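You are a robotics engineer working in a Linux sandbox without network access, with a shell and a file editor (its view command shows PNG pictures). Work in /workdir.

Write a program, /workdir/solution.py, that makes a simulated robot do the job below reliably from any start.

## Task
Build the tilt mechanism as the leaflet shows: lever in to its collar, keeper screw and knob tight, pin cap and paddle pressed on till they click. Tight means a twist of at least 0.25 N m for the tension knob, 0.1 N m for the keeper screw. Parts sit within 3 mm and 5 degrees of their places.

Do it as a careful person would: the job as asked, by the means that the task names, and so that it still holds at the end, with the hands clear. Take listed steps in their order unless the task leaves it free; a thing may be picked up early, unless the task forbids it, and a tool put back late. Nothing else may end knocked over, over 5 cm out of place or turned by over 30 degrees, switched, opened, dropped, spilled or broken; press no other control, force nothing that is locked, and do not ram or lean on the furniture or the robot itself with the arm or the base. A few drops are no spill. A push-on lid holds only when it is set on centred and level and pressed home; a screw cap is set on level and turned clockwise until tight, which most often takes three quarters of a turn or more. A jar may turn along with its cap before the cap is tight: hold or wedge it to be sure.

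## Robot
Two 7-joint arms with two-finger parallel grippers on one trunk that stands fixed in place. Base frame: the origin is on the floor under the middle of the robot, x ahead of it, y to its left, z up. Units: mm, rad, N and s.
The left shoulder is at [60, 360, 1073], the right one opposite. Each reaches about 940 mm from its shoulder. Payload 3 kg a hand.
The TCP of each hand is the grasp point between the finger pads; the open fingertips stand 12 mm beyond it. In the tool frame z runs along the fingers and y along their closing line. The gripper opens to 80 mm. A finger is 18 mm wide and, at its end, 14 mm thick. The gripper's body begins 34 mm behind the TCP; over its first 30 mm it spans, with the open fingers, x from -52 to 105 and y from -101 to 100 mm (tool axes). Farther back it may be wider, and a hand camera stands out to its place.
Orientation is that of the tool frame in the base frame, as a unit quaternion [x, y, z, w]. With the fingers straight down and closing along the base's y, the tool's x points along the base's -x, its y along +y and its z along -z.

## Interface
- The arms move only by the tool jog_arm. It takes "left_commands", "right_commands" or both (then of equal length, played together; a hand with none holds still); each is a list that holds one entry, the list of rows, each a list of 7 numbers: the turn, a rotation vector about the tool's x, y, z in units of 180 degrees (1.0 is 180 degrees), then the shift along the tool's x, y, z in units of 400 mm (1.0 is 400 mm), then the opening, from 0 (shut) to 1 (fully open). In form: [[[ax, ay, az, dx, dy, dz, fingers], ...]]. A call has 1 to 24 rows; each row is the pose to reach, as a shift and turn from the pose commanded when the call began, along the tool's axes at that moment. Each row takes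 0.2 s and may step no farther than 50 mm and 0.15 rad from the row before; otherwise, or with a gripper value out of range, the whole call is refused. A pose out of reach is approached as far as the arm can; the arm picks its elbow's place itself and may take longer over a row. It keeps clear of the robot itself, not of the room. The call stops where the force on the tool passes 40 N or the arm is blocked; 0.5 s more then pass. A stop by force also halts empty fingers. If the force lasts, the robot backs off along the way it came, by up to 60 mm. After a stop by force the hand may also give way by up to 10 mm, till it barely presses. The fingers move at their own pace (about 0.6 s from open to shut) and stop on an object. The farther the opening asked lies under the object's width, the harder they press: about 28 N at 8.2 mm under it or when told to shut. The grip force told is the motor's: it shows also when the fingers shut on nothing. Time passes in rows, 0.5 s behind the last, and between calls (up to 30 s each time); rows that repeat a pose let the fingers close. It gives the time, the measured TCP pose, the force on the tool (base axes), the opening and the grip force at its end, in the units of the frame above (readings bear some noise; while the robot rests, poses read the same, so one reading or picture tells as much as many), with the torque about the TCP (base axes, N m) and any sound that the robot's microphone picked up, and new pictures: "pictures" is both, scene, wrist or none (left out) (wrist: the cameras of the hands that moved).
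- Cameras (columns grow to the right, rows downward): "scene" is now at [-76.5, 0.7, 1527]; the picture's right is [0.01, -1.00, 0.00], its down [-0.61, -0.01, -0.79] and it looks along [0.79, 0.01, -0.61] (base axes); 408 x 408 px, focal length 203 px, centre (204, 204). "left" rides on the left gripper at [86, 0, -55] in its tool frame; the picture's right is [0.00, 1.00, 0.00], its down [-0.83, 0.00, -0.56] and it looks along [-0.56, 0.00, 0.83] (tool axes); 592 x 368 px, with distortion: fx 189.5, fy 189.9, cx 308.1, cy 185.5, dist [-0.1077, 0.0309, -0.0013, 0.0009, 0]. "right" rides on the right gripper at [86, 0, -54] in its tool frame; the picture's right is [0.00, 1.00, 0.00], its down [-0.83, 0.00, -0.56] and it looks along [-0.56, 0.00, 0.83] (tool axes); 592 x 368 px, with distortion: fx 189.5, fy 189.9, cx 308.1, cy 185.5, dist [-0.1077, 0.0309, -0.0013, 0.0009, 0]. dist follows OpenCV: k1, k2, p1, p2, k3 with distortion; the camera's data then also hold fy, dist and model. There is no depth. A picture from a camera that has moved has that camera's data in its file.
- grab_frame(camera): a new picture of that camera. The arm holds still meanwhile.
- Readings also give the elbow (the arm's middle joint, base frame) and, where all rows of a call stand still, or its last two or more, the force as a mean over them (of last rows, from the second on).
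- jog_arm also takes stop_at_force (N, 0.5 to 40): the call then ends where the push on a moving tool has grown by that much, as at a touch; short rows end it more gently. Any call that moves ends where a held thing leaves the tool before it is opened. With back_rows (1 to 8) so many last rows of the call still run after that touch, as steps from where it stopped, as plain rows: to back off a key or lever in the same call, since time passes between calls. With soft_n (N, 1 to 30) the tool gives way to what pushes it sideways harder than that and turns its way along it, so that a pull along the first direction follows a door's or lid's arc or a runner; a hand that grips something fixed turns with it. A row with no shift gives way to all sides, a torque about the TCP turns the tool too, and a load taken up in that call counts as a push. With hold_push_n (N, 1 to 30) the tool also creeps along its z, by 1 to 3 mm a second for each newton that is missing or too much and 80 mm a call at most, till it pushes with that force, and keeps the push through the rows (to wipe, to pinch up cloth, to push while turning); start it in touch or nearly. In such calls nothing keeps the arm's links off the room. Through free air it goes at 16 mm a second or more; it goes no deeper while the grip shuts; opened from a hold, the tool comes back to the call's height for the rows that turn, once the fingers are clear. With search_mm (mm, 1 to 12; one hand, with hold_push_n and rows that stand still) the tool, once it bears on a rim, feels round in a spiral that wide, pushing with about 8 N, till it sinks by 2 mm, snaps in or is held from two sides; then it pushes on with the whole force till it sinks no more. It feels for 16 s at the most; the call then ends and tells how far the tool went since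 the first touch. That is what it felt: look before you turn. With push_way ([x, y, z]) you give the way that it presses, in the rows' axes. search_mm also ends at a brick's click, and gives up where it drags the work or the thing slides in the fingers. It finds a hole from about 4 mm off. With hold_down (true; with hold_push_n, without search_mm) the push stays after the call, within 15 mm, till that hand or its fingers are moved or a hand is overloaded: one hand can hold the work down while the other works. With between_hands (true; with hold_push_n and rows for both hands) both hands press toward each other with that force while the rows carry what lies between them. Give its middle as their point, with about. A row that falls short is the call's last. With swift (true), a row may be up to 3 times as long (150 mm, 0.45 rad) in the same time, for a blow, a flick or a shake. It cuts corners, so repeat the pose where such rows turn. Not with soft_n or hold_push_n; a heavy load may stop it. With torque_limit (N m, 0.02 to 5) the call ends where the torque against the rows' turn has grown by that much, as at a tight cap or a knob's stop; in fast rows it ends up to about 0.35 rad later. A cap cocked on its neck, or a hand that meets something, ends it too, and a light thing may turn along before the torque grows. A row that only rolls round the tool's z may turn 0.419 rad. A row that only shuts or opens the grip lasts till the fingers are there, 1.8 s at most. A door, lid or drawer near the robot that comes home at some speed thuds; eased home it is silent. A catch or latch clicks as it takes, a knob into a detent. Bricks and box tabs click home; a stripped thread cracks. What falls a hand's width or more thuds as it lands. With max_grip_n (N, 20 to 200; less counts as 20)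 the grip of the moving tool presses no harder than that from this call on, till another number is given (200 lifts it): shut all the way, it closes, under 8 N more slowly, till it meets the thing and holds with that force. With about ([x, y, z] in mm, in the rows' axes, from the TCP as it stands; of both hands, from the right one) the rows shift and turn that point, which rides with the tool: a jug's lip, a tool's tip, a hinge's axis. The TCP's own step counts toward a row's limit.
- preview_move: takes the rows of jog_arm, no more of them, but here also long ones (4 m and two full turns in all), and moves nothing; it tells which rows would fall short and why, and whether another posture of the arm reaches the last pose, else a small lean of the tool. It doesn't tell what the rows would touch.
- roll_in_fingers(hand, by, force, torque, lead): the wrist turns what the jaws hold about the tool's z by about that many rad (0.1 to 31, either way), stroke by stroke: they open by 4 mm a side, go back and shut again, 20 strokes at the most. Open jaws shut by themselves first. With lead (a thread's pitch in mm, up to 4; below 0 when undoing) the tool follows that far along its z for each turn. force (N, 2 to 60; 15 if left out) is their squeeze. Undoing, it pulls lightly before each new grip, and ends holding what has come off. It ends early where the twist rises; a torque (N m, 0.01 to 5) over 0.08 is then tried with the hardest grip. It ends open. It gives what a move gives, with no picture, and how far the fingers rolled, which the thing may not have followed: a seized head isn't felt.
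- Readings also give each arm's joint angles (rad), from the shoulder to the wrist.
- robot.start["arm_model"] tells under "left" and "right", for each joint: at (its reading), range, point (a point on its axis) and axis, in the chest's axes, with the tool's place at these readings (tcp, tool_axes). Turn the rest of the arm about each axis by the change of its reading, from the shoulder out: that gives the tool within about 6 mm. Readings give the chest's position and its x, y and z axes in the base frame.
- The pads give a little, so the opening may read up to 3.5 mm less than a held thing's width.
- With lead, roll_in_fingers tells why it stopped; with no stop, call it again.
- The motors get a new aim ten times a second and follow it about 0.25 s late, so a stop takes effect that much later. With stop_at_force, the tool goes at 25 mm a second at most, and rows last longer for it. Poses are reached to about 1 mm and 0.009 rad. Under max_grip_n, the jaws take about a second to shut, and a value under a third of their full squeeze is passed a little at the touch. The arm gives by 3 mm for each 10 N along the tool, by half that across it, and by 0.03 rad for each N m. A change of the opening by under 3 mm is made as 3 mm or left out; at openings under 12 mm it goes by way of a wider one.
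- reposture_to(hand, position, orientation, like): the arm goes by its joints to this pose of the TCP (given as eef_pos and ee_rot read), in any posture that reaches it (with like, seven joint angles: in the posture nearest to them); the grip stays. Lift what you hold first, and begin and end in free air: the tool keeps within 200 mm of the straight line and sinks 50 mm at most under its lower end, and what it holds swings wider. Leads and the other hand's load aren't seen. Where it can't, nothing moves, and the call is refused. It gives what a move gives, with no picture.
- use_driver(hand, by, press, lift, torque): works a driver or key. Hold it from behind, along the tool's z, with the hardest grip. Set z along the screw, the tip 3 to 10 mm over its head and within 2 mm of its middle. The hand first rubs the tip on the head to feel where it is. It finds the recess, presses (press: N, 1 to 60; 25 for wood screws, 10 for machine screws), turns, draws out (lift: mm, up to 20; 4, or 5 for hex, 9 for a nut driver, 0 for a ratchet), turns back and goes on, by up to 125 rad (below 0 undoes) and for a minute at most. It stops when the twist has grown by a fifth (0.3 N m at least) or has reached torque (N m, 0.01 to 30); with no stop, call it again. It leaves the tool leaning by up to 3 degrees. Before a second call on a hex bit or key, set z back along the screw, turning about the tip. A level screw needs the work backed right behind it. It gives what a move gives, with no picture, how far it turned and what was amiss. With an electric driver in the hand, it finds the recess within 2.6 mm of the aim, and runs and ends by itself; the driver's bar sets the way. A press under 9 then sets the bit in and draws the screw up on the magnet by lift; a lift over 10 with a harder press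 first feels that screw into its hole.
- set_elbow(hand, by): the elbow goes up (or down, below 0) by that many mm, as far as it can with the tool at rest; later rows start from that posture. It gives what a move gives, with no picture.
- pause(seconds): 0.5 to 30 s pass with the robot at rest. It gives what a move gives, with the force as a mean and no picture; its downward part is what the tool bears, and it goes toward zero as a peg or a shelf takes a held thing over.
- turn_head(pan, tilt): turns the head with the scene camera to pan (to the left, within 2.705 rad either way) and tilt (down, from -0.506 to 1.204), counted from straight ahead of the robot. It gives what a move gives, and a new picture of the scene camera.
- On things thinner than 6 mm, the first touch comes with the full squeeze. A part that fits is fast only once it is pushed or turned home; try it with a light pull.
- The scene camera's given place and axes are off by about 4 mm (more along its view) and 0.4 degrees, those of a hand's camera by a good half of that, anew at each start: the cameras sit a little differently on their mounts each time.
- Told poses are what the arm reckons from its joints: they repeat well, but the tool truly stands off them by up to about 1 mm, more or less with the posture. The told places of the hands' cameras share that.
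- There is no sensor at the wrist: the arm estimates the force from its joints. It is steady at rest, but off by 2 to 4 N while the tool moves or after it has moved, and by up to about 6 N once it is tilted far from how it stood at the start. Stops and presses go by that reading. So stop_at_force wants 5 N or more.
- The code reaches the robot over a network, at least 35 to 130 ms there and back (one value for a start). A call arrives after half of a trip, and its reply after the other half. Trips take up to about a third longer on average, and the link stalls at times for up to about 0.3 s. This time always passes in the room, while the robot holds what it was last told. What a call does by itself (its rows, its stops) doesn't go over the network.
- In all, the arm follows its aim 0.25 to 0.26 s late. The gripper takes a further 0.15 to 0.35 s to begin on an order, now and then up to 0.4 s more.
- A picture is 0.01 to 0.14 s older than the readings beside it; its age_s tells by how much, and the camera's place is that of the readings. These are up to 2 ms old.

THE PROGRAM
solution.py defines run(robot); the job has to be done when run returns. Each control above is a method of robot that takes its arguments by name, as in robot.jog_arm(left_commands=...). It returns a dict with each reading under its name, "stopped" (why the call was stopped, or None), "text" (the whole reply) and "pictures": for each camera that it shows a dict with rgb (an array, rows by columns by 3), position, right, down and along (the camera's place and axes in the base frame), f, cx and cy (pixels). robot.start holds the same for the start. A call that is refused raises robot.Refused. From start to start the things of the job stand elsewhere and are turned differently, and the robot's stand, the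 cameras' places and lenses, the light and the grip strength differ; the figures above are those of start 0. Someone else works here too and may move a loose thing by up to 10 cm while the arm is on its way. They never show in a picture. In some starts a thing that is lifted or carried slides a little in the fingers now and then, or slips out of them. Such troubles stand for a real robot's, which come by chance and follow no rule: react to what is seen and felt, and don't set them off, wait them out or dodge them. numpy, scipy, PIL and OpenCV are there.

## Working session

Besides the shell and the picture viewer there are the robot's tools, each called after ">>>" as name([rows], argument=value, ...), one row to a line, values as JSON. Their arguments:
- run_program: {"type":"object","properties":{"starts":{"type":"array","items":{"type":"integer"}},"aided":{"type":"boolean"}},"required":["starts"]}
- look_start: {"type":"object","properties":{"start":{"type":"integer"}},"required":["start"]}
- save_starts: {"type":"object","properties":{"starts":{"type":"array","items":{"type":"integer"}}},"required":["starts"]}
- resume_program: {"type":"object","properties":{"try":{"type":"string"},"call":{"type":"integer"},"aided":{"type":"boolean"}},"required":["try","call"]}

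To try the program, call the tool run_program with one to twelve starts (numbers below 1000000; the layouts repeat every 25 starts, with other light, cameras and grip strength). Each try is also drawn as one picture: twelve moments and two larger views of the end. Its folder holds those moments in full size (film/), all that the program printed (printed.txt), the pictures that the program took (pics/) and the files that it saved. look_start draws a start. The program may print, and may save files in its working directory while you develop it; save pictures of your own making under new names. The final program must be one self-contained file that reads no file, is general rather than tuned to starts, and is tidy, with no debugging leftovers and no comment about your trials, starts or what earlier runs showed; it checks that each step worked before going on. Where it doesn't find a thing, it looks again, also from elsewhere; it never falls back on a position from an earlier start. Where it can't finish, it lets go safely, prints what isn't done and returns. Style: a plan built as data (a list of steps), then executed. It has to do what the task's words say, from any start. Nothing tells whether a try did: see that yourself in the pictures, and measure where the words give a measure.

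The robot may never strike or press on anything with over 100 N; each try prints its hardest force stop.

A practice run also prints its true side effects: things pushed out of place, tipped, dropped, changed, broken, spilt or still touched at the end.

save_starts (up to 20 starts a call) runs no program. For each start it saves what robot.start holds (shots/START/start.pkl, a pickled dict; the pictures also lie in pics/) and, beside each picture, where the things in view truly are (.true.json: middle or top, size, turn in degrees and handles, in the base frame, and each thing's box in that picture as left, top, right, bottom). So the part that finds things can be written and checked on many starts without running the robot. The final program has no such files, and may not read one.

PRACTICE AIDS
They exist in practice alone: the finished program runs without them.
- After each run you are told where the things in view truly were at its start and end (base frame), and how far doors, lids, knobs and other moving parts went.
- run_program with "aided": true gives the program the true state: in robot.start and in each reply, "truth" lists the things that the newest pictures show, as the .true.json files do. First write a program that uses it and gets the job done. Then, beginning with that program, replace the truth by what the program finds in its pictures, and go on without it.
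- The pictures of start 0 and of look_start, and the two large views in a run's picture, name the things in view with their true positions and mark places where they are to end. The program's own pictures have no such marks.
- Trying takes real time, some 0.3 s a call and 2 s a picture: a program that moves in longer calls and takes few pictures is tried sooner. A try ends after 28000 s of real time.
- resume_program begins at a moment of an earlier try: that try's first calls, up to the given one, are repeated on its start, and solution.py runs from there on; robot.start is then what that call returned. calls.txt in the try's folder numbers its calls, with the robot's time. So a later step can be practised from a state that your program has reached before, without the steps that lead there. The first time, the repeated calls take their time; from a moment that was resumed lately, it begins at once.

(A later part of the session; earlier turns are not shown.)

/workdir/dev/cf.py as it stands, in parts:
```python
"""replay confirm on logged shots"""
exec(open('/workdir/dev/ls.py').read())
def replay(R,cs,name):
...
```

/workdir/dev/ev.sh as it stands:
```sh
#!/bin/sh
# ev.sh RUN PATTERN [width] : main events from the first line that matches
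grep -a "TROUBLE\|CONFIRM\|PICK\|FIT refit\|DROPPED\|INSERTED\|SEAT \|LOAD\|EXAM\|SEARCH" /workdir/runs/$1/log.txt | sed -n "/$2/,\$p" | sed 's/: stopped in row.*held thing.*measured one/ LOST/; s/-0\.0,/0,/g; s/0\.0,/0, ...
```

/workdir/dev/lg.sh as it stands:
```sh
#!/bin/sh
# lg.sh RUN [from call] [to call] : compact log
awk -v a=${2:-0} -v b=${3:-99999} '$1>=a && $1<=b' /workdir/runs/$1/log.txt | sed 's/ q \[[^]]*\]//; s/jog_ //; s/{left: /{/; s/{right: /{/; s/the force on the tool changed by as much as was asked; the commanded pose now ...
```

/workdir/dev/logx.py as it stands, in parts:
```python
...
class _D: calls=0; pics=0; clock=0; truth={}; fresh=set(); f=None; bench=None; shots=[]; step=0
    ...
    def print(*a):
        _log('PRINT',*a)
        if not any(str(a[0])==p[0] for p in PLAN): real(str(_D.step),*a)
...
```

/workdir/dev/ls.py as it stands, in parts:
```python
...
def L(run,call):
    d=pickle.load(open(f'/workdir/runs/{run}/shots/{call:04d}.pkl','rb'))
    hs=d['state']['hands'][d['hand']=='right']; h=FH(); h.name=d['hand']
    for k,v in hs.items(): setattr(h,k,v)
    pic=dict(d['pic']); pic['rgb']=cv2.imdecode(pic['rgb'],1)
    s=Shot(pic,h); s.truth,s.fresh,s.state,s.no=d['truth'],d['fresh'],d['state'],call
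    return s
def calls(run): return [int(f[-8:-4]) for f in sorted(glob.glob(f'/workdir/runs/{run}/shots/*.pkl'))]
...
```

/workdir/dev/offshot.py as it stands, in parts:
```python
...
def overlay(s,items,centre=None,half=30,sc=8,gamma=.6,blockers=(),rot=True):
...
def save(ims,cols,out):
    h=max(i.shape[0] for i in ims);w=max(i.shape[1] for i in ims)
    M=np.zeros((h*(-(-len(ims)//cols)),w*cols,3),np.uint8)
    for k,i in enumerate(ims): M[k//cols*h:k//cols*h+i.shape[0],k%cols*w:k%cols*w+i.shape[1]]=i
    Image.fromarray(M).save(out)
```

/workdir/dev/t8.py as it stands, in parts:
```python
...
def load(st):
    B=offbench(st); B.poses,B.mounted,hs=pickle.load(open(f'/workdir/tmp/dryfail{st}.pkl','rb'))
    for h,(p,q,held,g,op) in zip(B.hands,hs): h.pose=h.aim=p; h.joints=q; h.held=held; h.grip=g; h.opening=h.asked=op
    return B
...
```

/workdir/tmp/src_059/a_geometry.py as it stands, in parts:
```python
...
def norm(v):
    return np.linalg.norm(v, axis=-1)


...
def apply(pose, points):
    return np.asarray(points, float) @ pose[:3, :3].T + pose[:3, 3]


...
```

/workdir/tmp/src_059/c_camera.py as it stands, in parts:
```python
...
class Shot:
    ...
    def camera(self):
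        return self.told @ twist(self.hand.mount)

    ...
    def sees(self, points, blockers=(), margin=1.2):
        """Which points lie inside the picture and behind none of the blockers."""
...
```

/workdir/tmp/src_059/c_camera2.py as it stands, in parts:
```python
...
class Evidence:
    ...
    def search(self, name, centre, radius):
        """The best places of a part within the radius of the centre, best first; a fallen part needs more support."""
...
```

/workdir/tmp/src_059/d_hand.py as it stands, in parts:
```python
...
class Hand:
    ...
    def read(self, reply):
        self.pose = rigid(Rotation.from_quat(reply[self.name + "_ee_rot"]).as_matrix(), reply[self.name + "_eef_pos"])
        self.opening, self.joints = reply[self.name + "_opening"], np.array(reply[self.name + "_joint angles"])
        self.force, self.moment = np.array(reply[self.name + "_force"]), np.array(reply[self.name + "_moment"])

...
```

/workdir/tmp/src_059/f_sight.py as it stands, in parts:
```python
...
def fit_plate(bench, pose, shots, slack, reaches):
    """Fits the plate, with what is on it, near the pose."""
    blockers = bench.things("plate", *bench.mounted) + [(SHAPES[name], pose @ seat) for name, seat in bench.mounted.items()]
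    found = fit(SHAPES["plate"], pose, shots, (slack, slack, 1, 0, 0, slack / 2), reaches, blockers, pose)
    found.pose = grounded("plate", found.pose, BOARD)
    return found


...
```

View /workdir/tmp/a.png

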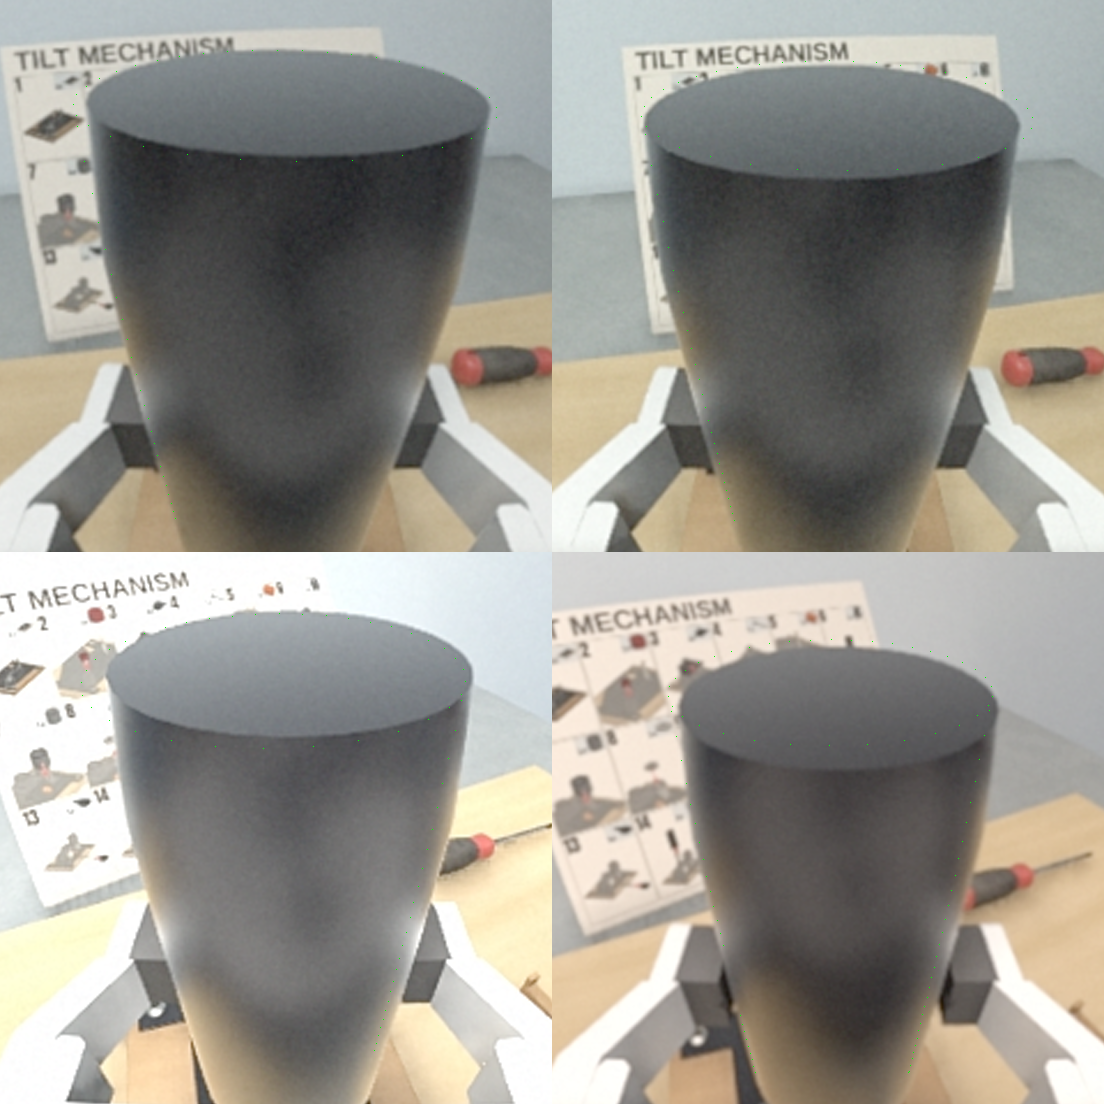

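View /tmp/o.png

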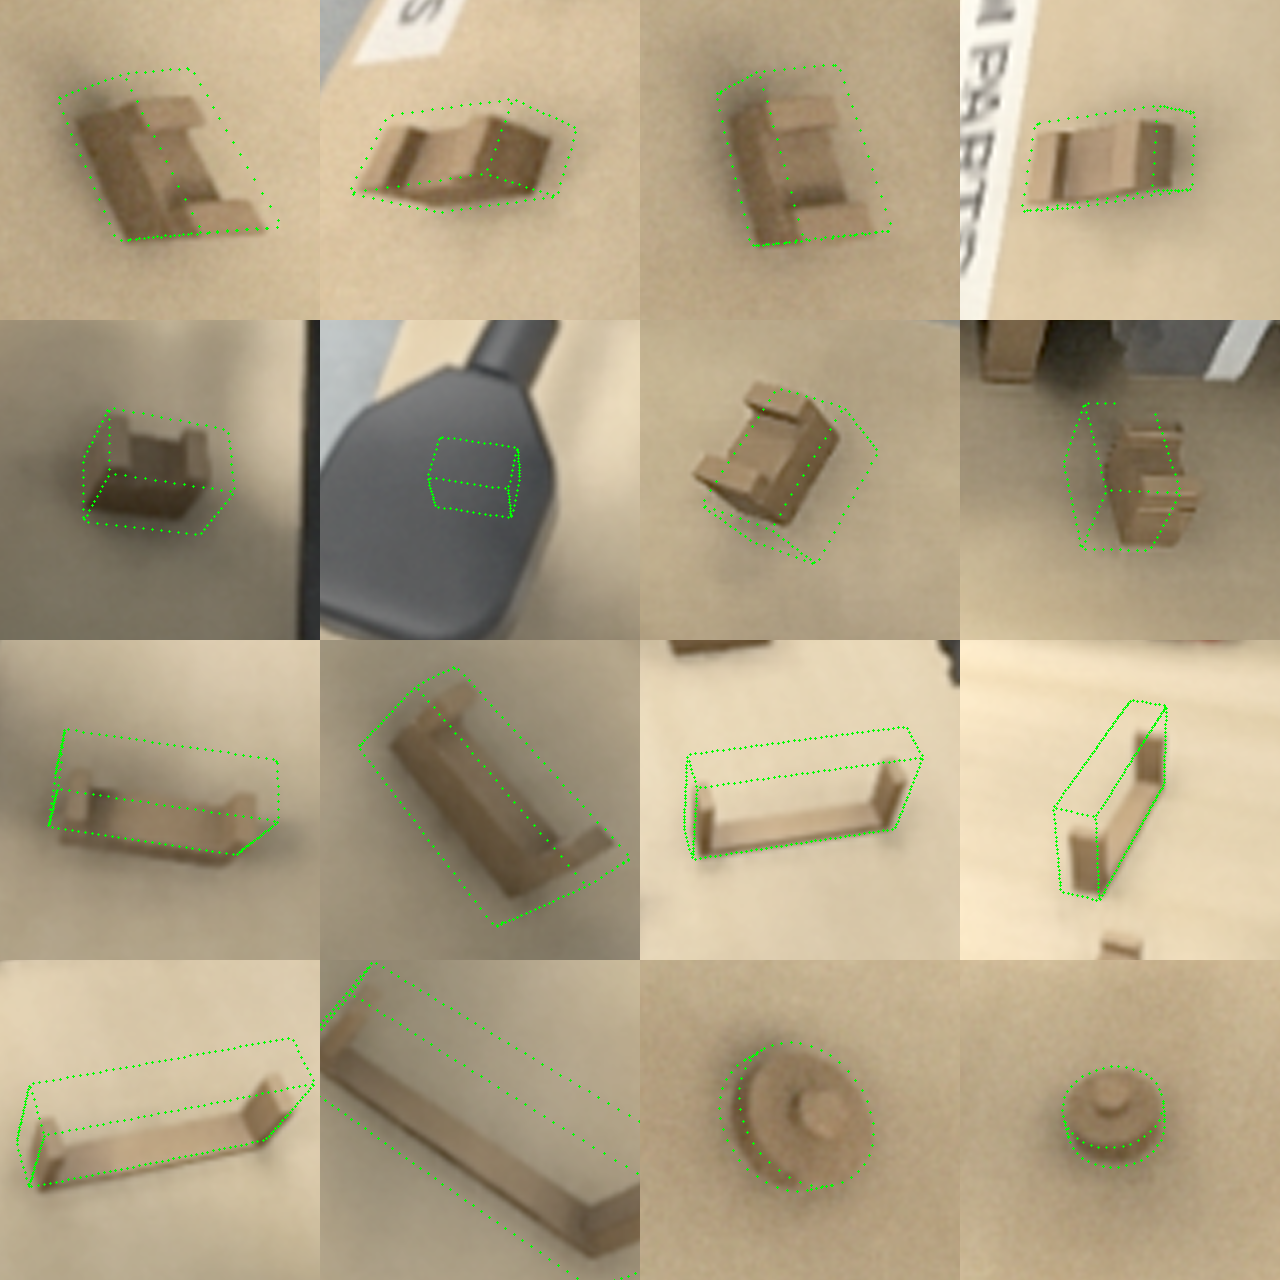

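```bash
cd /workdir; W=190 sh dev/lg.sh 059_start66 486 500; W=190 sh dev/lg.sh 059_start66 654 675
```

```text
486 1139.2 r {15} p [702.4,-29.0,856.0] z [0.03,0.03,-1.0] F [2.1,-0.2,1.5] op 25.2 approach>travel>follow
487 1143.0 r {11,saf: np.float64(12.81190507477627)} p [654.4,26.7,850.3] z [0.03,0.17,-0.98] F [0.9,-0.3,1.6] op 25.2 approach>travel>follow
488 1143.0 r LOOK insert>insert>take_aim
 488 1143.0 FIT check_load keeper shots [488] sup 0.37 n 167 moved [0,0.1,0.2] turned [0,0,-0.0] err[-0.1,0.6,-0.4] dyaw 0.2 tilt 0
 488 1143.0 FIT check_load keeper shots [488] sup 0.23 n 171 moved [0.1,0.3,0.2] turned [0,0,-0.0] err[0,0.8,-3.4] dyaw 0.2 tilt 0
 488 1143.0 FIT check_load keeper shots [488] sup 0.18 n 178 moved [0.1,0.2,0.2] turned [0,0,-0.0] err[0,0.7,-6.4] dyaw 0.2 tilt 0
 488 1143.0 FIT check_load keeper shots [488] sup 0.24 n 181 moved [0.1,0.5,0.2] turned [0,0,-0.0] err[0.1,1.0,-9.4] dyaw 0.2 tilt 0
 488 1143.0 LOAD keeper moved [0,0,0.2] err[-0.1,0.6,-0.4] dyaw 0.2 tilt 0
 488 1143.0 FIT fit_plate plate shots [488] sup 0.51 n 461 moved [0,-1.5,0.6] turned [0,0,0.1] err[1.1,-1.7,0.6] dyaw 0.4 tilt 0
489 1144.1 r {1,saf: 6} p [654.3,25.1,850.1] z [0.03,0.17,-0.98] F [1.2,-0.1,1.4] op 25.2 insert>insert>feel
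490 1149.5 r {24,saf: 6} p [654.8,26.4,828.1] z [0.03,0.17,-0.98] F [1.1,0.5,2.3] op 25.2 STOP:row 24: TOUCH insert>insert>feel
 491 1150.3 r {1} p [654.8,26.5,831.8] z [0.03,0.17,-0.98] F [1.0,0.1,1.2] op 25.2 mount>insert>insert
492 1153.6 r {13,saf: 9} p [655.1,27.5,828.1] z [0.03,0.17,-0.98] F [0.4,-0.6,1.4] op 25.2 STOP:row 13: TOUCH insert>insert>feel
 493 1154.5 r {1} p [654.2,27.0,831.4] z [0.03,0.17,-0.98] F [0.5,-0.6,1.3] op 25.2 mount>insert>insert
494 1157.8 r {13,saf: 9} p [654.0,27.4,828.0] z [0.03,0.17,-0.98] F [0.5,-1.1,1.4] op 25.2 STOP:row 13: TOUCH insert>insert>feel
 495 1158.7 r {1} p [654.0,27.4,831.9] z [0.03,0.17,-0.98] F [0.6,-0.5,-0.3] op 25.2 mount>insert>insert
496 1161.8 r {13,saf: 9} p [655.2,26.7,828.1] z [0.03,0.17,-0.98] F [-0.6,-0.2,0.3] op 25.2 STOP:row 12: TOUCH insert>insert>feel
 497 1162.7 r {1} p [655.2,26.8,831.8] z [0.03,0.17,-0.98] F [0.1,-0.6,-0.1] op 25.2 mount>insert>insert
498 1166.1 r {14,saf: 9} p [654.6,25.9,827.9] z [0.03,0.17,-0.98] F [-0.6,-0.6,-0.1] op 25.2 STOP:row 14: TOUCH insert>insert>feel
 499 1167.0 r {1} p [654.3,25.7,831.1] z [0.03,0.17,-0.98] F [0.4,-0.6,-1.3] op 25.2 mount>insert>insert
500 1169.9 r {11,saf: 9} p [655.2,27.9,828.0] z [0.03,0.17,-0.98] F [0.4,0,-0.5] op 25.2 STOP:row 11: TOUCH insert>insert>feel
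654 1477.5 r {15} p [703.1,-27.2,855.5] z [0.02,0.02,-1.0] F [0.5,-1.1,1.3] op 25.2 approach>travel>follow
655 1481.2 r {11,saf: np.float64(12.24237675445092)} p [655.3,27.2,850.6] z [0.03,0.17,-0.99] F [0.1,-0.2,0.9] op 25.2 approach>travel>follow
656 1481.2 r LOOK insert>insert>take_aim
 656 1481.2 FIT check_load keeper shots [656] sup 0.38 n 167 moved [0,0.5,0.3] turned [0,0.1,-0.0] err[-0.6,0.3,-0.2] dyaw 0.1 tilt 1
 656 1481.2 FIT check_load keeper shots [656] sup 0.24 n 171 moved [0.1,0.7,0.4] turned [0,0.1,-0.0] err[-0.5,0.4,-3.1] dyaw 0.1 tilt 1
 656 1481.2 FIT check_load keeper shots [656] sup 0.22 n 178 moved [0.1,0.4,0.2] turned [0,0,-0.0] err[-0.5,0.1,-6.3] dyaw 0.2 tilt 1
 656 1481.2 FIT check_load keeper shots [656] sup 0.26 n 181 moved [0.2,0.8,0.4] turned [0.1,0,-0.0] err[-0.5,0.5,-9.1] dyaw 0.2 tilt 1
 656 1481.2 LOAD keeper moved [0,0.5,0.3] err[-0.6,0.3,-0.2] dyaw 0.1 tilt 1
 656 1481.2 FIT fit_plate plate shots [656] sup 0.49 n 464 moved [-0.3,-1.5,0.8] turned [0,0,0.2] err[0.2,-1.5,0.9] dyaw 0.5 tilt 0
657 1482.5 r {2,saf: 6} p [654.7,25.8,849.9] z [0.03,0.17,-0.98] F [-0.6,0,1.1] op 25.2 insert>insert>feel
658 1488.0 r {24,saf: 6} p [655.1,26.9,828.4] z [0.03,0.17,-0.98] F [-0.5,-1.0,5.1] op 25.2 insert>insert>feel
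659 1489.7 r {3,saf: 6} p [655.2,27.1,828.4] z [0.03,0.17,-0.98] F [0.1,-0.2,-0.5] op 25.2 STOP:row 3: TOUCH insert>insert>feel
 660 1490.5 r {1} p [654.9,27.2,832.0] z [0.03,0.17,-0.98] F [0,-0.2,-0.9] op 25.2 mount>insert>insert
661 1493.5 r {12,saf: 9} p [655.0,26.8,828.5] z [0.03,0.17,-0.98] F [0.9,-0.4,1.4] op 25.2 STOP:row 12: TOUCH insert>insert>feel
 662 1494.4 r {1} p [654.6,26.6,832.0] z [0.03,0.17,-0.98] F [0.3,0.2,0.0] op 25.2 mount>insert>insert
663 1497.5 r {12,saf: 9} p [654.0,27.0,828.5] z [0.03,0.17,-0.98] F [0.2,0.4,1.0] op 25.2 STOP:row 12: TOUCH insert>insert>feel
 664 1498.5 r {1} p [653.1,26.6,832.4] z [0.03,0.17,-0.98] F [1.0,0,0.8] op 25.2 mount>insert>insert
665 1501.8 r {13,saf: 9} p [655.3,26.4,828.6] z [0.03,0.17,-0.98] F [0.9,-0.4,1.2] op 25.2 STOP:row 13: TOUCH insert>insert>feel
 666 1502.6 r {1} p [655.3,26.1,832.0] z [0.03,0.17,-0.98] F [1.9,0.8,1.0] op 25.2 mount>insert>insert
667 1506.2 r {14,saf: 9} p [655.3,25.7,828.6] z [0.03,0.17,-0.98] F [1.1,0.2,1.3] op 25.2 STOP:row 14: TOUCH insert>insert>feel
 668 1507.0 r {1} p [655.0,25.4,832.4] z [0.03,0.17,-0.98] F [1.2,0.2,0.2] op 25.2 mount>insert>insert
669 1509.9 r {12,saf: 9} p [655.0,28.3,828.5] z [0.03,0.17,-0.98] F [0.8,-0.7,2.1] op 25.2 STOP:row 11: TOUCH insert>insert>feel
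 670 1510.7 r {1} p [654.9,28.1,831.8] z [0.03,0.17,-0.98] F [0.5,-1.6,1.1] op 25.2 mount>insert>insert
671 1514.4 r {14,saf: 9} p [653.4,26.0,828.4] z [0.03,0.17,-0.98] F [0.1,-1.2,1.6] op 25.2 STOP:row 14: TOUCH insert>insert>feel
 672 1515.2 r {1} p [653.0,25.6,833.0] z [0.03,0.17,-0.98] F [0.7,-1.6,0.7] op 25.2 mount>insert>insert
673 1518.4 r {13,saf: 9} p [655.7,27.6,828.3] z [0.03,0.17,-0.98] F [0.3,-0.2,1.6] op 25.2 STOP:row 12: TOUCH insert>insert>feel
 674 1519.2 r {1} p [655.7,27.8,832.0] z [0.03,0.17,-0.98] F [-1.7,0.2,0.8] op 25.2 mount>insert>insert
675 1522.6 r {14,saf: 9} p [655.5,25.8,828.4] z [0.03,0.17,-0.98] F [-0.1,-0.2,2.0] op 25.2 STOP:row 13: TOUCH insert>insert>feel
```

```bash
cd /workdir; export OMP_NUM_THREADS=1; cat > /tmp/a.py <<'E'
exec(open('/workdir/dev/ls.py').read())
R='059_start66'; cs=[c for c in calls(R) if c>=443]; print(cs)
ims=[]
for c in cs:
    s=L(R,c); P=s.state['poses']['plate']; p=apply(P,(-55,-42,52))
    if norm(s.camera[:3,3]-p)<200 and s.sees(p[None],[]).all():
        im=overlay(s,[],p,half=55,sc=3,gamma=.5); cv2.putText(im,str(c),(5,20),0,.7,(255,0,0),2); ims.append(im)
save(ims[:16],4,'/tmp/o.png')
E
python3 /tmp/a.py; sh dev/ev.sh 059_start66 "DROPPED lever" 170 | tail -n +51
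```

```text
[448, 451, 453, 456, 469, 472, 474, 477, 480, 488, 521, 528, 531, 533, 536, 544, 577, 584, 587, 589, 592, 600, 633, 640, 643, 645, 648, 656, 682, 685, 688, 692, 696, 703, 710, 713, 716, 720, 728, 759, 765, 767, 770, 773, 775, 777, 779, 781, 783, 785, 787, 789, 792, 794, 796, 799, 801, 804, 806, 808, 810, 812, 815, 817, 820, 822, 826, 828, 831, 833, 836, 838, 841, 843, 847, 849, 851, 854, 857, 861]
 677 1526.7 INSERTED keeper True in seat frame [0.6,-2.2,0.8]
 682 1534.5 SEAT keeper True true-in-plate [-58.1,-47.0,59.0] want [-59.2,-45.5,57.8]
 692 1554.9 EXAM screw sup 0.46 n 0 err[-0.1,-0.3,0.2] tilt 76
 692 1554.9 CONFIRM screw True err[-0.1,-0.3,0.2] tilt 76 z [0,-0.97,0.24]
 692 1554.9 PICK screw right grip S w 17 lean 0 cost 7.4 to [764.0,-373.9,751.3]
 703 1580.1 LOAD screw moved [0,0,0.0] err[1.9,-0.8,-0.4] tilt 84
 716 1606.6 EXAM screw sup 0.44 n 0 err[1.0,-0.5,0.2] tilt 76
 716 1606.6 CONFIRM screw True err[1.0,-0.5,0.2] tilt 76 z [0,-0.97,0.24]
 716 1606.6 PICK screw right grip 0 w 10 lean 0 cost 1.1 to [625.9,33.5,795.5]
 728 1630.7 LOAD screw moved [-2.5,-0.2,0.0] err[-1.6,-0.6,3.1] tilt 1
 754 1682.1 TROUBLE the screw does not go in set_screw>mount>insert>insert
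 754 1682.1 INSERTED screw False in seat frame [2.6,0.2,16.7]
 759 1695.0 LOAD screw moved [0,0,0.0] err[0.4,-1.6,2.6] tilt 76
 770 1718.1 TROUBLE the keeper is not in its seat resume>check_seat>check_seat
 770 1718.1 SEAT keeper False true-in-plate [-49.1,-46.2,64.0] want [-59.2,-45.5,57.8]
 777 1729.2 EXAM keeper sup 0.05 n 316 err[-11.2,1.9,-6.3] dyaw -0.4 tilt 42
 777 1729.2 SEARCH keeper 0.01 err[31.3,-25.9,-38.5] dyaw -91.1 tilt 42 | 0.01 err[-14.3,-36.5,-29.7] dyaw -8.3 tilt 42 | 0.01 err[39.2,-48.0,-38.4] dyaw -76.2 tilt 42
 777 1729.2 CONFIRM keeper False z 
 781 1736.1 SEARCH keeper 0.03 err[-100.2,-117.5,-51.9] dyaw 100.1 tilt 42 | 0.02 err[-100.2,-72.2,-52.1] dyaw -80.0 tilt 42
 785 1745.0 SEARCH keeper 0.04 err[-80.5,-30.3,-63.6] dyaw -170.1 tilt 42 | 0.01 err[-99.2,-49.7,-46.9] dyaw 14.1 tilt 42 | 0.00 err[-99.5,-12.0,-52.8] dyaw 132.8 tilt 42
 789 1753.9 SEARCH keeper 0.26 err[-81.9,-227.6,-45.2] dyaw -80.9 tilt 42 | 0.20 err[-82.3,-254.4,-45.5] dyaw 99.3 tilt 42 | 0.05 err[-56.3,-246.6,-41.9] dyaw -170.9 tilt
 794 1761.6 EXAM keeper sup 0.09 n 454 err[-83.6,-229.8,-54.1] dyaw -86.6 tilt 42
 794 1761.6 SEARCH keeper 0.14 err[-83.7,-273.0,-47.5] dyaw -81.3 tilt 42 | 0.04 err[-95.4,-257.2,-66.8] dyaw 8.0 tilt 42
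 796 1772.2 EXAM keeper sup 0.12 n 642 err[-93.0,-304.7,-25.1] dyaw -78.8 tilt 42
 796 1772.2 EXAM keeper sup 0.08 n 664 err[-84.3,-270,-45.7] dyaw -80.6 tilt 42
 796 1772.2 EXAM keeper sup 0.06 n 667 err[-80.5,-232.4,-58.9] dyaw -94.0 tilt 42
 796 1772.2 CONFIRM keeper False z 
 801 1783.8 EXAM keeper sup 0.08 n 498 err[-86.9,-255.2,-46.6] dyaw 98.3 tilt 42
 801 1783.8 SEARCH keeper 0.24 err[-86.7,-283.3,-48.2] dyaw -81.2 tilt 42 | 0.20 err[-84.9,-303.1,-52.4] dyaw 117.4 tilt 42 | 0.03 err[-87.5,-256.3,-63.3] dyaw -170.3 til
 804 1795.2 EXAM keeper sup 0.20 n 668 err[-85.5,-321.9,-51.9] dyaw 129.2 tilt 42
 804 1795.2 EXAM keeper sup 0.20 n 649 err[-86.0,-320.4,-50.9] dyaw -80.7 tilt 42
 804 1795.2 EXAM keeper sup 0.14 n 645 err[-85.8,-281.4,-49.8] dyaw -80.3 tilt 42
 804 1795.2 CONFIRM keeper False z 
 808 1808.1 SEARCH keeper 0.05 err[282.6,62.2,-54.0] dyaw -149.1 tilt 42 | 0.04 err[264.1,68.5,-42.9] dyaw -24.3 tilt 42 | 0.04 err[268.8,32.9,-43.5] dyaw 69.0 tilt 42
 812 1815.7 SEARCH keeper 0.03 err[143.9,-191.8,-43.9] dyaw 5.5 tilt 42 | 0.03 err[154.0,-211.7,-43.9] dyaw 103.8 tilt 42 | 0.03 err[160.1,-241.3,-43.8] dyaw -66.7 tilt 4
 817 1827.8 SEARCH keeper 0.14 err[-36.5,369.1,-44.0] dyaw 99.3 tilt 42 | 0.06 err[-15.7,408.6,-56.1] dyaw -80.3 tilt 42
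 822 1839.0 SEARCH keeper 0.04 err[-7.5,-294.2,-48.0] dyaw -68.4 tilt 42 | 0.02 err[-94.9,-329.0,-64.8] dyaw -152.4 tilt 42 | 0.02 err[-99.2,-349.3,-53.2] dyaw 179.1 tilt
 828 1853.4 SEARCH keeper 0.07 err[297.2,264.7,-59.7] dyaw 97.5 tilt 42 | 0.05 err[286.7,305.4,-69.4] dyaw -75.8 tilt 42 | 0.03 err[269.2,292.7,-47.3] dyaw 8.5 tilt 42
 833 1865.9 SEARCH keeper 0.03 err[48.0,-218.3,-37.8] dyaw -139.2 tilt 42 | 0.02 err[62.0,-303.5,-48.1] dyaw 108.5 tilt 42 | 0.01 err[55.6,-323.9,-43.9] dyaw 114.3 tilt 4
 838 1877.5 SEARCH keeper 0.11 err[-30.6,432.9,-49.5] dyaw -170.6 tilt 42 | 0.07 err[-6.8,428.9,-55.4] dyaw 98.6 tilt 42 | 0.06 err[-67.1,421.3,-42.6] dyaw 37.2 tilt 42
 843 1888.9 SEARCH keeper 0.13 err[47.0,-471.4,-57.2] dyaw -81.0 tilt 42 | 0.13 err[46.7,-496.1,-67.6] dyaw 99.1 tilt 42 | 0.08 err[-105.6,-584.6,-65.4] dyaw -170.1 tilt 
 849 1901.8 SEARCH keeper 0.24 err[216.3,437.4,-56.0] dyaw -179.3 tilt 42 | 0.24 err[241.0,436.7,-56.7] dyaw -180.0 tilt 42 | 0.14 err[196.9,429.0,-57.1] dyaw 98.8 tilt 4
 854 1909.6 EXAM keeper sup 0.34 n 434 err[216.4,435.5,-51.9] dyaw -172.7 tilt 42
 854 1909.6 SEARCH keeper 0.22 err[219.4,427.1,-51.1] dyaw 98.8 tilt 42 | 0.14 err[223.4,454.1,-45.3] dyaw -81.3 tilt 42
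 857 1918.5 EXAM keeper sup 0.24 n 667 err[220.5,435.4,-54.2] dyaw -172.4 tilt 42
 857 1918.5 EXAM keeper sup 0.24 n 676 err[226.2,435.5,-47.0] dyaw -171.6 tilt 42
 857 1918.5 EXAM keeper sup 0.21 n 552 err[223.3,454.1,-45.0] dyaw -81.2 tilt 42
 857 1918.5 CONFIRM keeper True err[226.2,435.5,-47.0] dyaw -171.6 tilt 42 z [0.28,0.03,0.96]
 857 1918.5 PICK keeper left grip S w 58 lean 15 cost 21.6 to [758.7,-131.5,749.0]
 861 1937.1 FIT refit keeper shots [861] sup 0.00 n 27 moved [0,0,0.0] turned [0,0,0.0] err[226.2,435.5,-47.0] dyaw -171.6 tilt 42
 861 1937.1 TROUBLE the keeper is no longer where it was mount>bring>fetch>pick>pick>pick
```

View /tmp/o.png

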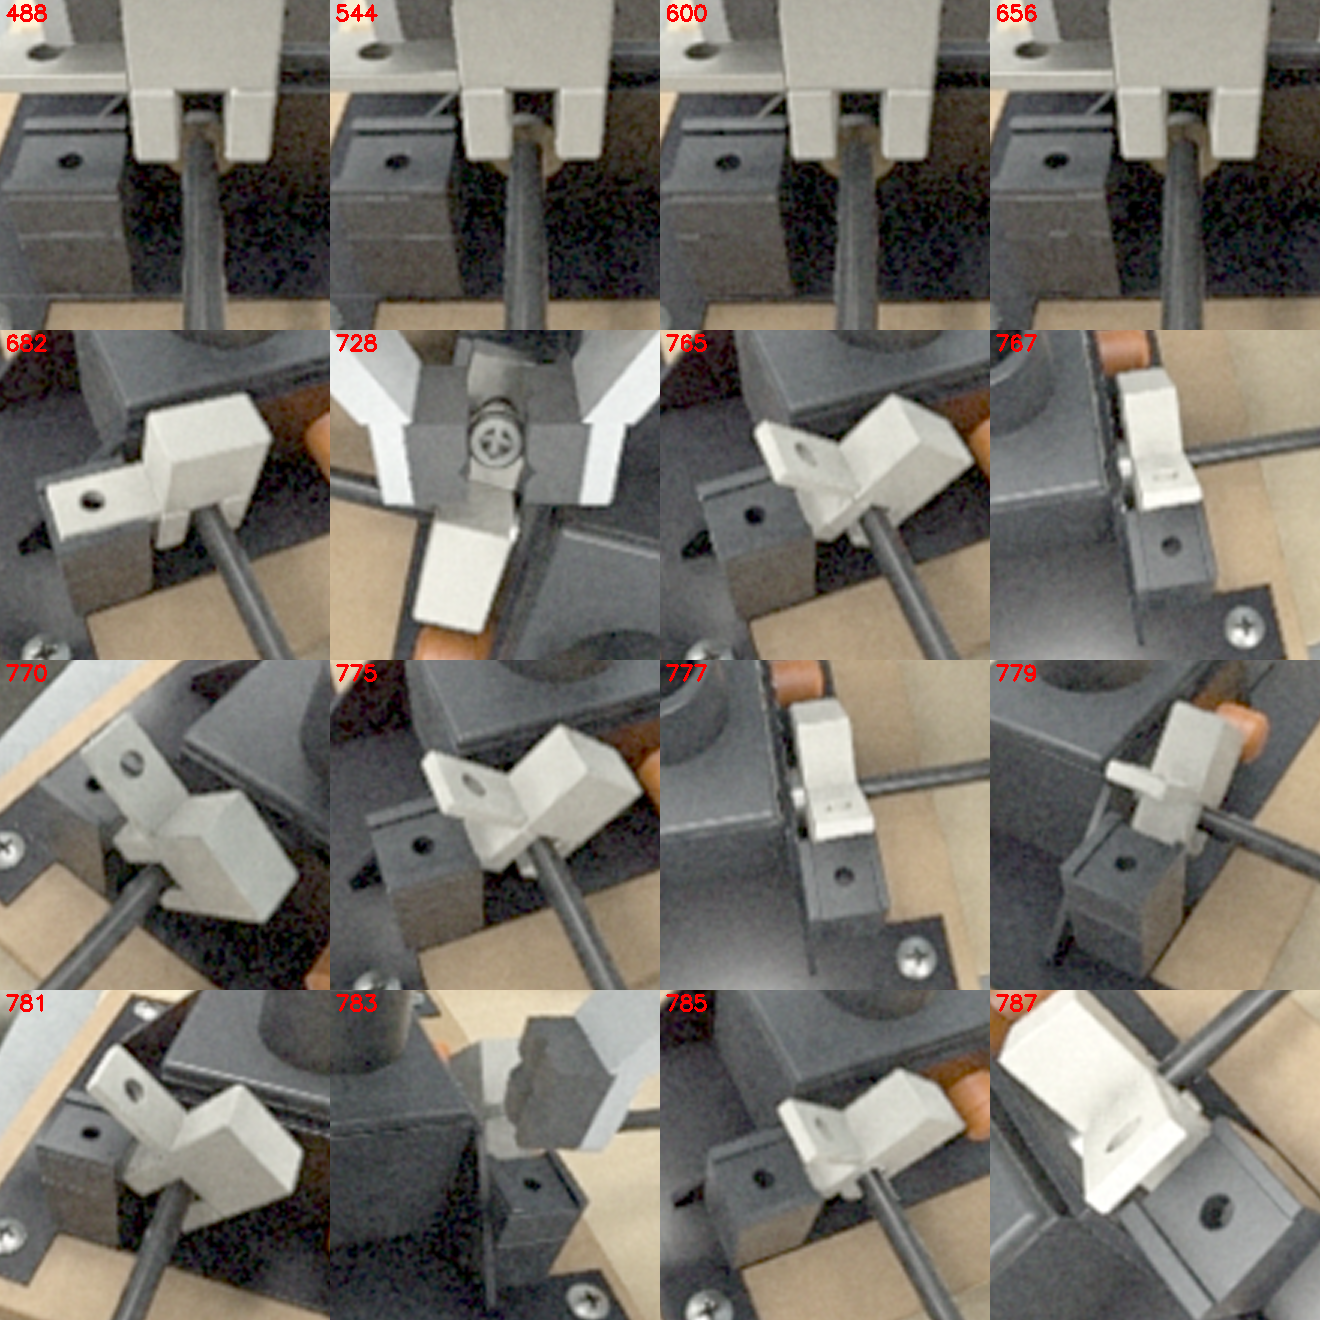

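```bash
cd /workdir; ls runs | cut -c1-3 | uniq -c | tail -16 | tr '\n' ' '; cat > dev/ins.py <<'E'
import re,sys,glob,collections
import numpy as np
pat=sys.argv[1:] 
S=collections.defaultdict(list)
for p in pat:
  for f in sorted(glob.glob(f'/workdir/runs/{p}*/log.txt')):
    n=0; load=pl=None
    for l in open(f,errors='ignore'):
        if 'LOOK' in l and 'insert>take_aim' in l: n=0; load=pl=None
        m=re.search(r'LOAD (\w+).*err ?\[([^\]]*)\]',l)
        if m: load=m.group(2)
        m=re.search(r'FIT fit_plate.*moved \[([^\]]*)\].*err ?\[([^\]]*)\]',l)
        if m: pl=m.group(1),m.group(2)
        if re.search(r'insert>insert\s*$',l) and 'jog' in l: n+=1
        m=re.search(r'INSERTED ([\w ]+?) (True|False) in seat frame \[([^\]]*)\]',l)
        if m: S[m.group(1)].append((f.split('/')[-2],n,m.group(2),m.group(3),load,pl))
for k,v in S.items():
    print(k,len(v),'nudges',collections.Counter(x[1] for x in v).most_common())
    for x in v:
        if x[1]>=3: print('   ',*[str(i).replace(', ',',').replace("'",'') for i in x])
E
python3 dev/ins.py 048 049 050 051 058 059
```

```text
      1 044       1 045       2 046       2 047      12 048       1 049       1 050       1 051       1 052       1 053       1 054       1 055       1 056       1 057      12 058      12 059 stop 36 nudges [(0, 35), (1, 1)]
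housing 37 nudges [(0, 27), (1, 7), (2, 1), (3, 1), (12, 1)]
    058_start51 3 True -0.1,-0.8,0.1 0.9,2.1,0.6 (1.0,0.6,-0.7,0.2,2.0,-0.6)
    059_start80 12 False 1.0,0.4,67.3 0.1,-0.7,0.3 (0.1,0.1,-0.6,0.1,-0.5,-0.5)
pin 36 nudges [(0, 32), (1, 3), (3, 1)]
    048_start54 3 True -1.4,-0.2,-0.1 0.5,2.0,0.9 (-0.1,0.8,0.1,0.5,1.4,0.1)
cap 35 nudges [(0, 35)]
spring 35 nudges [(0, 32), (1, 3)]
sleeve 34 nudges [(0, 32), (1, 2)]
washer 34 nudges [(0, 32), (1, 2)]
knob 35 nudges [(0, 35)]
lever 35 nudges [(0, 32), (12, 2), (2, 1)]
    059_start69 12 False 6.9,0.6,86.0 -0.9,-10.1,-0.8 (-1.1,-0.1,-1.7,-1.0,0.6,-1.6)
    059_start79 12 False 1.1,-0.0,85.6 -0.1,-8.6,-0.2 (-0.5,-0.1,-0.6,0.5,0.3,-0.5)
keeper 36 nudges [(0, 12), (12, 5), (1, 4), (4, 3), (2, 3), (5, 3), (7, 2), (8, 2), (9, 2)]
    048_start37 7 True -1.3,-1.4,1.1 -1.3,0.2,0.0 (-0.0,-0.8,0.0,-0.7,-0.9,0.1)
    048_start38 4 True -0.3,0.5,1.2 -0.1,-1.5,0.6 (0.4,-1.2,-1.5,0.1,0.7,-1.5)
    048_start40 4 True -0.4,0.7,1.6 0.1,-2.6,1.0 (0.8,-1.3,-0.2,1.0,-0.3,-0.2)
    048_start42 12 False 3.0,-1.0,25.5 -0.4,-0.5,1.3 (1.1,-0.4,-0.4,1.0,1.4,-0.4)
    048_start44 8 True -1.3,1.3,1.5 -1.1,-4.0,0.4 (-0.2,-0.2,-0.8,-0.1,-1.3,-0.7)
    048_start53 9 True 0.5,-1.4,1.4 -1.2,0.8,0.5 (-0.1,-0.7,-0.3,-0.7,-0.2,-0.2)
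    048_start59 12 False 1.4,-0.6,25.6 -0.2,-2.3,1.7 (0.1,-0.8,-0.3,0.4,-0.3,-0.3)
    058_start50 7 True -0.3,-1.9,1.1 -0.4,-1.2,-0.0 (0.2,-1.0,-0.6,0.8,-2.2,-0.5)
    058_start55 5 True 0.1,-0.6,1.1 0.0,-1.4,0.5 (-0.2,-0.7,-0.5,0.4,-1.3,-0.4)
    058_start57 4 True -0.1,1.2,1.6 0.7,-2.5,0.5 (1.0,-1.2,-0.3,1.6,-0.7,-0.2)
    058_start58 5 True -0.3,-1.0,1.3 -1.0,-1.2,0.5 (-0.7,-0.8,-0.5,-0.2,-1.5,-0.4)
    058_start60 5 True 0.6,-1.4,1.8 -0.0,-0.7,-0.0 (-0.2,-0.9,-0.0,0.2,-1.3,-0.0)
    059_start66 12 False 1.1,0.5,25.5 -0.1,0.6,-0.4 (0.0,-1.5,0.6,1.1,-1.7,0.6)
    059_start66 12 False 1.4,0.6,25.9 -0.5,0.2,-0.1 (-0.1,-1.7,0.9,0.1,-1.8,0.9)
    059_start66 12 False 1.8,-0.2,25.4 -0.4,-0.2,-0.7 (-0.1,-1.4,0.7,0.1,-1.5,0.7)
    059_start66 9 True 0.6,-2.2,0.8 -0.6,0.3,-0.2 (-0.3,-1.5,0.8,0.2,-1.5,0.9)
    059_start69 8 True -0.7,0.6,1.3 0.1,-1.2,0.0 (0.8,-0.8,-1.0,0.1,0.4,-0.9)
screw 32 nudges [(0, 14), (3, 8), (12, 3), (1, 3), (8, 1), (11, 1), (10, 1), (2, 1)]
    048_start38 3 True -0.4,-0.2,7.9 -0.9,1.1,1.9 (0.2,0.6,-1.3,0.3,1.7,-1.2)
    048_start40 3 True -0.7,-0.2,8.1 -0.8,-0.2,1.5 (-0.3,0.8,-0.7,0.6,0.8,-0.7)
    048_start42 12 False 2.7,-0.1,17.1 -1.6,1.4,1.8 (-0.1,-0.2,-0.2,-0.0,0.7,-0.2)
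    048_start44 8 True -0.9,1.2,7.9 -0.5,-2.1,0.1 (0.7,-1.2,-2.0,0.5,-2.0,-2.0)
    058_start50 3 True -0.9,0.3,8.1 -0.6,-1.4,1.4 (-1.0,1.5,-0.2,-0.1,-0.2,-0.1)
    058_start51 3 True -0.9,-0.1,7.8 -0.2,-0.1,1.2 (-0.2,0.8,-0.8,0.1,-0.3,-0.8)
    058_start55 3 True -0.8,0.4,8.6 -1.2,-0.4,1.2 (-0.9,0.3,-0.9,-0.1,-0.5,-0.9)
    058_start56 11 True 2.9,0.4,8.8 1.7,-1.1,0.8 (-0.8,0.4,-1.1,-0.6,0.4,-1.1)
    058_start64 3 True -0.5,0.2,8.6 -2.4,-0.7,0.3 (-0.3,-0.5,-0.8,0.2,-0.2,-0.8)
    058_start68 3 True -0.9,-0.2,7.7 -0.3,0.5,0.5 (-0.3,0.6,-0.5,0.6,0.3,-0.5)
    059_start66 12 False 2.6,0.2,16.7 -1.6,-0.6,3.1 (-0.5,0.6,1.6,-0.3,-0.0,1.7)
    059_start76 3 True -1.3,-0.2,8.3 -0.3,-0.5,1.8 (-0.0,1.1,-0.2,0.9,0.9,-0.1)
    059_start80 10 True -1.7,-0.0,9.1 -1.3,-0.9,1.9 (0.5,0.6,-0.6,1.0,-0.5,-0.6)
    059_start81 12 False 2.7,0.4,17.2 -2.4,0.1,1.0 (-0.5,-1.7,-1.0,-1.4,-0.2,-0.9)
paddle 26 nudges [(0, 12), (1, 7), (3, 6), (7, 1)]
    048_start38 3 True -1.7,0.3,0.1 1.0,0.2,0.0 (-0.2,-1.1,-0.9,-1.1,0.6,-0.9)
    048_start42 3 True -1.4,-0.2,1.1 0.3,1.3,-0.2 (-0.8,-0.1,-0.6,-1.0,1.0,-0.6)
    048_start44 3 True -2.1,0.1,0.8 -0.9,-1.2,-0.5 (-0.9,-0.6,-1.2,-1.2,-1.2,-1.1)
    058_start62 3 True -1.9,0.4,0.8 -0.5,1.8,-0.2 (-1.0,-0.1,-0.9,-2.5,1.3,-0.8)
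    058_start64 3 True -1.9,-0.4,0.2 -0.8,0.9,0.1 (-0.5,0.1,-0.3,-0.9,0.2,-0.3)
    059_start78 3 True -1.1,0.3,-0.5 -0.3,0.8,-0.5 (-0.8,-0.3,-0.7,-0.5,-0.5,-0.7)
    059_start80 7 True -1.8,-2.2,-1.2 0.2,0.6,-0.4 (0.4,-0.5,-0.6,0.2,-0.4,-0.5)
gas lift 26 nudges [(0, 25), (12, 1)]
    058_start63 12 False 2.7,0.2,35.7 0.1,0.3,-1.7 (-0.1,-1.0,0.0,-1.7,1.0,0.0)
```

```bash
cd /workdir; for f in runs/048*/log.txt runs/058*/log.txt runs/059*/log.txt; do python3 - $f <<'E'
import sys,re
f=sys.argv[1]; n=0; z=[]
for l in open(f,errors='ignore'):
    if 'LOOK' in l and 'insert>take_aim' in l: n=0; z=[]; call=l.split()[0]
    m=re.search(r'LOAD screw moved \[([^\]]*)\].*err ?\[([^\]]*)\] tilt (\d+)',l)
    if m: load=m.groups()
    m=re.search(r'FIT fit_plate.*err ?\[([^\]]*)\]',l)
    if m: pl=m.group(1)
    if re.search(r'insert>insert\s*$',l) and 'jog' in l: n+=1
    m=re.search(r'p \[[^,]*,[^,]*,([^\]]*)\].*insert>feel',l)
    if m: z.append(round(float(m.group(1))-749,1))
    m=re.search(r'INSERTED screw (True|False) in seat frame \[([^\]]*)\]',l)
    if m: print(f[5:16],call,n,m.group(1)[0],'end',m.group(2).replace(' ',''),'moved',load[0].replace(' ',''),'err',load[1].replace(' ',''),'t',load[2],'plate',pl.replace(' ',''),'z',z[1:3],z[-1])
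E
done
```

```text
048_start37 474 0 T end -0.2,0.3,8.0 moved -1.0,0.2,0.0 err -1.3,-0.1,0.4 t 3 plate -0.6,-0.1,-0.9 z [75.3] 75.3
048_start38 395 3 T end -0.4,-0.2,7.9 moved -0.7,-0.1,0.0 err -0.9,1.1,1.9 t 3 plate 0.3,1.7,-1.2 z [77.5, 77.9] 75.3
048_start39 470 0 T end 0.0,0.6,6.8 moved -0.5,0.1,-0.0 err -0.9,-0.8,-0.2 t 5 plate -0.4,0.4,-0.6 z [74.1] 74.1
048_start40 401 3 T end -0.7,-0.2,8.1 moved -1.5,-0.1,0.0 err -0.8,-0.2,1.5 t 1 plate 0.6,0.8,-0.7 z [77.8, 77.7] 75.5
048_start41 388 0 T end 1.0,-0.2,7.2 moved -0.2,-0.0,-0.0 err -1.4,1.1,-0.9 t 1 plate -1.3,0.5,-0.7 z [74.4] 74.4
048_start42 483 12 F end 2.7,-0.1,17.1 moved -1.8,0.1,-0.0 err -1.6,1.4,1.8 t 2 plate -0.0,0.7,-0.2 z [78.8, 78.8] 84.3
048_start42 635 1 T end 0.1,-0.4,8.6 moved -1.7,0.3,-0.0 err -2.2,1.5,1.8 t 5 plate -0.4,0.8,-0.6 z [78.1, 75.8] 75.8
048_start44 374 8 T end -0.9,1.2,7.9 moved -0.7,-0.1,0.0 err -0.5,-2.1,0.1 t 6 plate 0.5,-2.0,-2.0 z [81.2, 81.1] 75.6
048_start52 367 0 T end -0.0,0.3,8.3 moved -1.0,-0.3,0.0 err -1.8,-0.6,0.1 t 1 plate -1.3,-0.8,-1.2 z [75.9] 75.9
048_start53 432 0 T end 0.5,0.4,8.7 moved -0.5,0.2,0.0 err -0.9,-0.1,-0.5 t 0 plate -0.7,-0.1,-0.3 z [76.5] 76.5
048_start54 471 0 T end 0.5,0.1,7.2 moved -0.2,-0.0,-0.0 err -0.5,0.4,0.7 t 1 plate 0.1,0.9,-0.6 z [74.1] 74.1
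048_start59 478 1 T end 0.4,-0.1,8.1 moved -1.2,-0.1,0.0 err -1.0,0.8,1.2 t 1 plate -0.8,1.0,-1.0 z [77.1, 75.2] 75.2
058_start50 445 3 T end -0.9,0.3,8.1 moved -1.2,-0.3,0.0 err -0.6,-1.4,1.4 t 3 plate -0.1,-0.2,-0.1 z [76.8, 76.7] 75.0
058_start51 383 3 T end -0.9,-0.1,7.8 moved -0.7,-0.0,-0.0 err -0.2,-0.1,1.2 t 2 plate 0.1,-0.3,-0.8 z [80.9, 76.7] 74.9
058_start55 417 3 T end -0.8,0.4,8.6 moved -0.7,-0.1,0.0 err -1.2,-0.4,1.2 t 3 plate -0.1,-0.5,-0.9 z [77.3, 77.7] 76.0
058_start56 415 11 T end 2.9,0.4,8.8 moved 2.3,-0.3,-0.0 err 1.7,-1.1,0.8 t 4 plate -0.6,0.4,-1.1 z [82.1, 82.2] 76.1
058_start57 414 0 T end -0.1,-0.1,7.1 moved -0.5,0.2,0.0 err -0.1,0.7,0.1 t 2 plate 0.3,0.7,-1.1 z [74.6] 74.6
058_start58 402 0 T end -0.4,1.1,7.7 moved -0.5,-0.0,-0.0 err -1.1,-1.5,0.4 t 2 plate -0.3,-1.1,-0.3 z [74.7] 74.7
058_start60 460 0 T end -0.1,0.6,8.5 moved 0.0,-0.0,0.0 err 0.7,-2.2,1.3 t 4 plate -0.2,-0.9,-0.6 z [76.0] 76.0
058_start62 421 1 T end 0.6,-0.6,8.2 moved -0.5,-0.0,0.0 err -1.7,1.7,0.2 t 1 plate -1.6,1.7,-1.5 z [81.7, 75.4] 75.4
058_start63 392 0 T end 0.2,-0.0,7.5 moved -0.5,0.2,0.0 err -1.6,1.0,-0.6 t 2 plate -1.0,0.6,-0.3 z [74.8] 74.8
058_start64 446 3 T end -0.5,0.2,8.6 moved -2.0,-0.2,-0.0 err -2.4,-0.7,0.3 t 4 plate 0.2,-0.2,-0.8 z [77.9, 78.0] 76.0
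058_start68 396 3 T end -0.9,-0.2,7.7 moved -1.0,-0.1,-0.0 err -0.3,0.5,0.5 t 2 plate 0.6,0.3,-0.5 z [76.7, 76.8] 74.8
059_start66 728 12 F end 2.6,0.2,16.7 moved -2.5,-0.2,0.0 err -1.6,-0.6,3.1 t 1 plate -0.3,-0.0,1.7 z [79.0, 79.1] 83.5
059_start69 604 0 T end 0.0,0.1,7.0 moved -0.2,-0.0,-0.0 err -1.0,2.0,-0.3 t 8 plate -0.2,0.9,-0.4 z [74.3] 74.3
059_start76 539 3 T end -1.3,-0.2,8.3 moved -1.2,-0.1,-0.0 err -0.3,-0.5,1.8 t 1 plate 0.9,0.9,-0.1 z [77.9, 77.9] 75.7
059_start77 610 0 T end 0.1,0.0,8.0 moved -1.0,-0.1,0.0 err -2.0,0.3,0.6 t 2 plate -1.3,0.6,-1.0 z [75.1] 75.1
059_start78 674 0 T end 0.1,0.7,6.8 moved 0.0,0.0,0.0 err -0.3,-0.9,-0.6 t 2 plate -0.2,-1.0,-0.4 z [74.0] 74.0
059_start79 621 0 T end 0.2,0.4,7.1 moved -0.3,0.2,-0.0 err 0.1,0.2,0.6 t 0 plate 0.5,0.8,-1.1 z [74.4] 74.4
059_start80 771 10 T end -1.7,-0.0,9.1 moved -2.0,-0.4,-0.0 err -1.3,-0.9,1.9 t 3 plate 1.0,-0.5,-0.6 z [78.7, 79.0] 76.8
059_start81 775 12 F end 2.7,0.4,17.2 moved -1.3,0.1,-0.0 err -2.4,0.1,1.0 t 5 plate -1.4,-0.2,-0.9 z [81.9, 81.6] 84.6
059_start81 834 2 T end 1.1,0.4,8.8 moved 0.2,0.3,-0.0 err -1.6,-0.1,-1.6 t 2 plate -1.2,-0.5,-1.4 z [79.6, 79.4] 75.8
```

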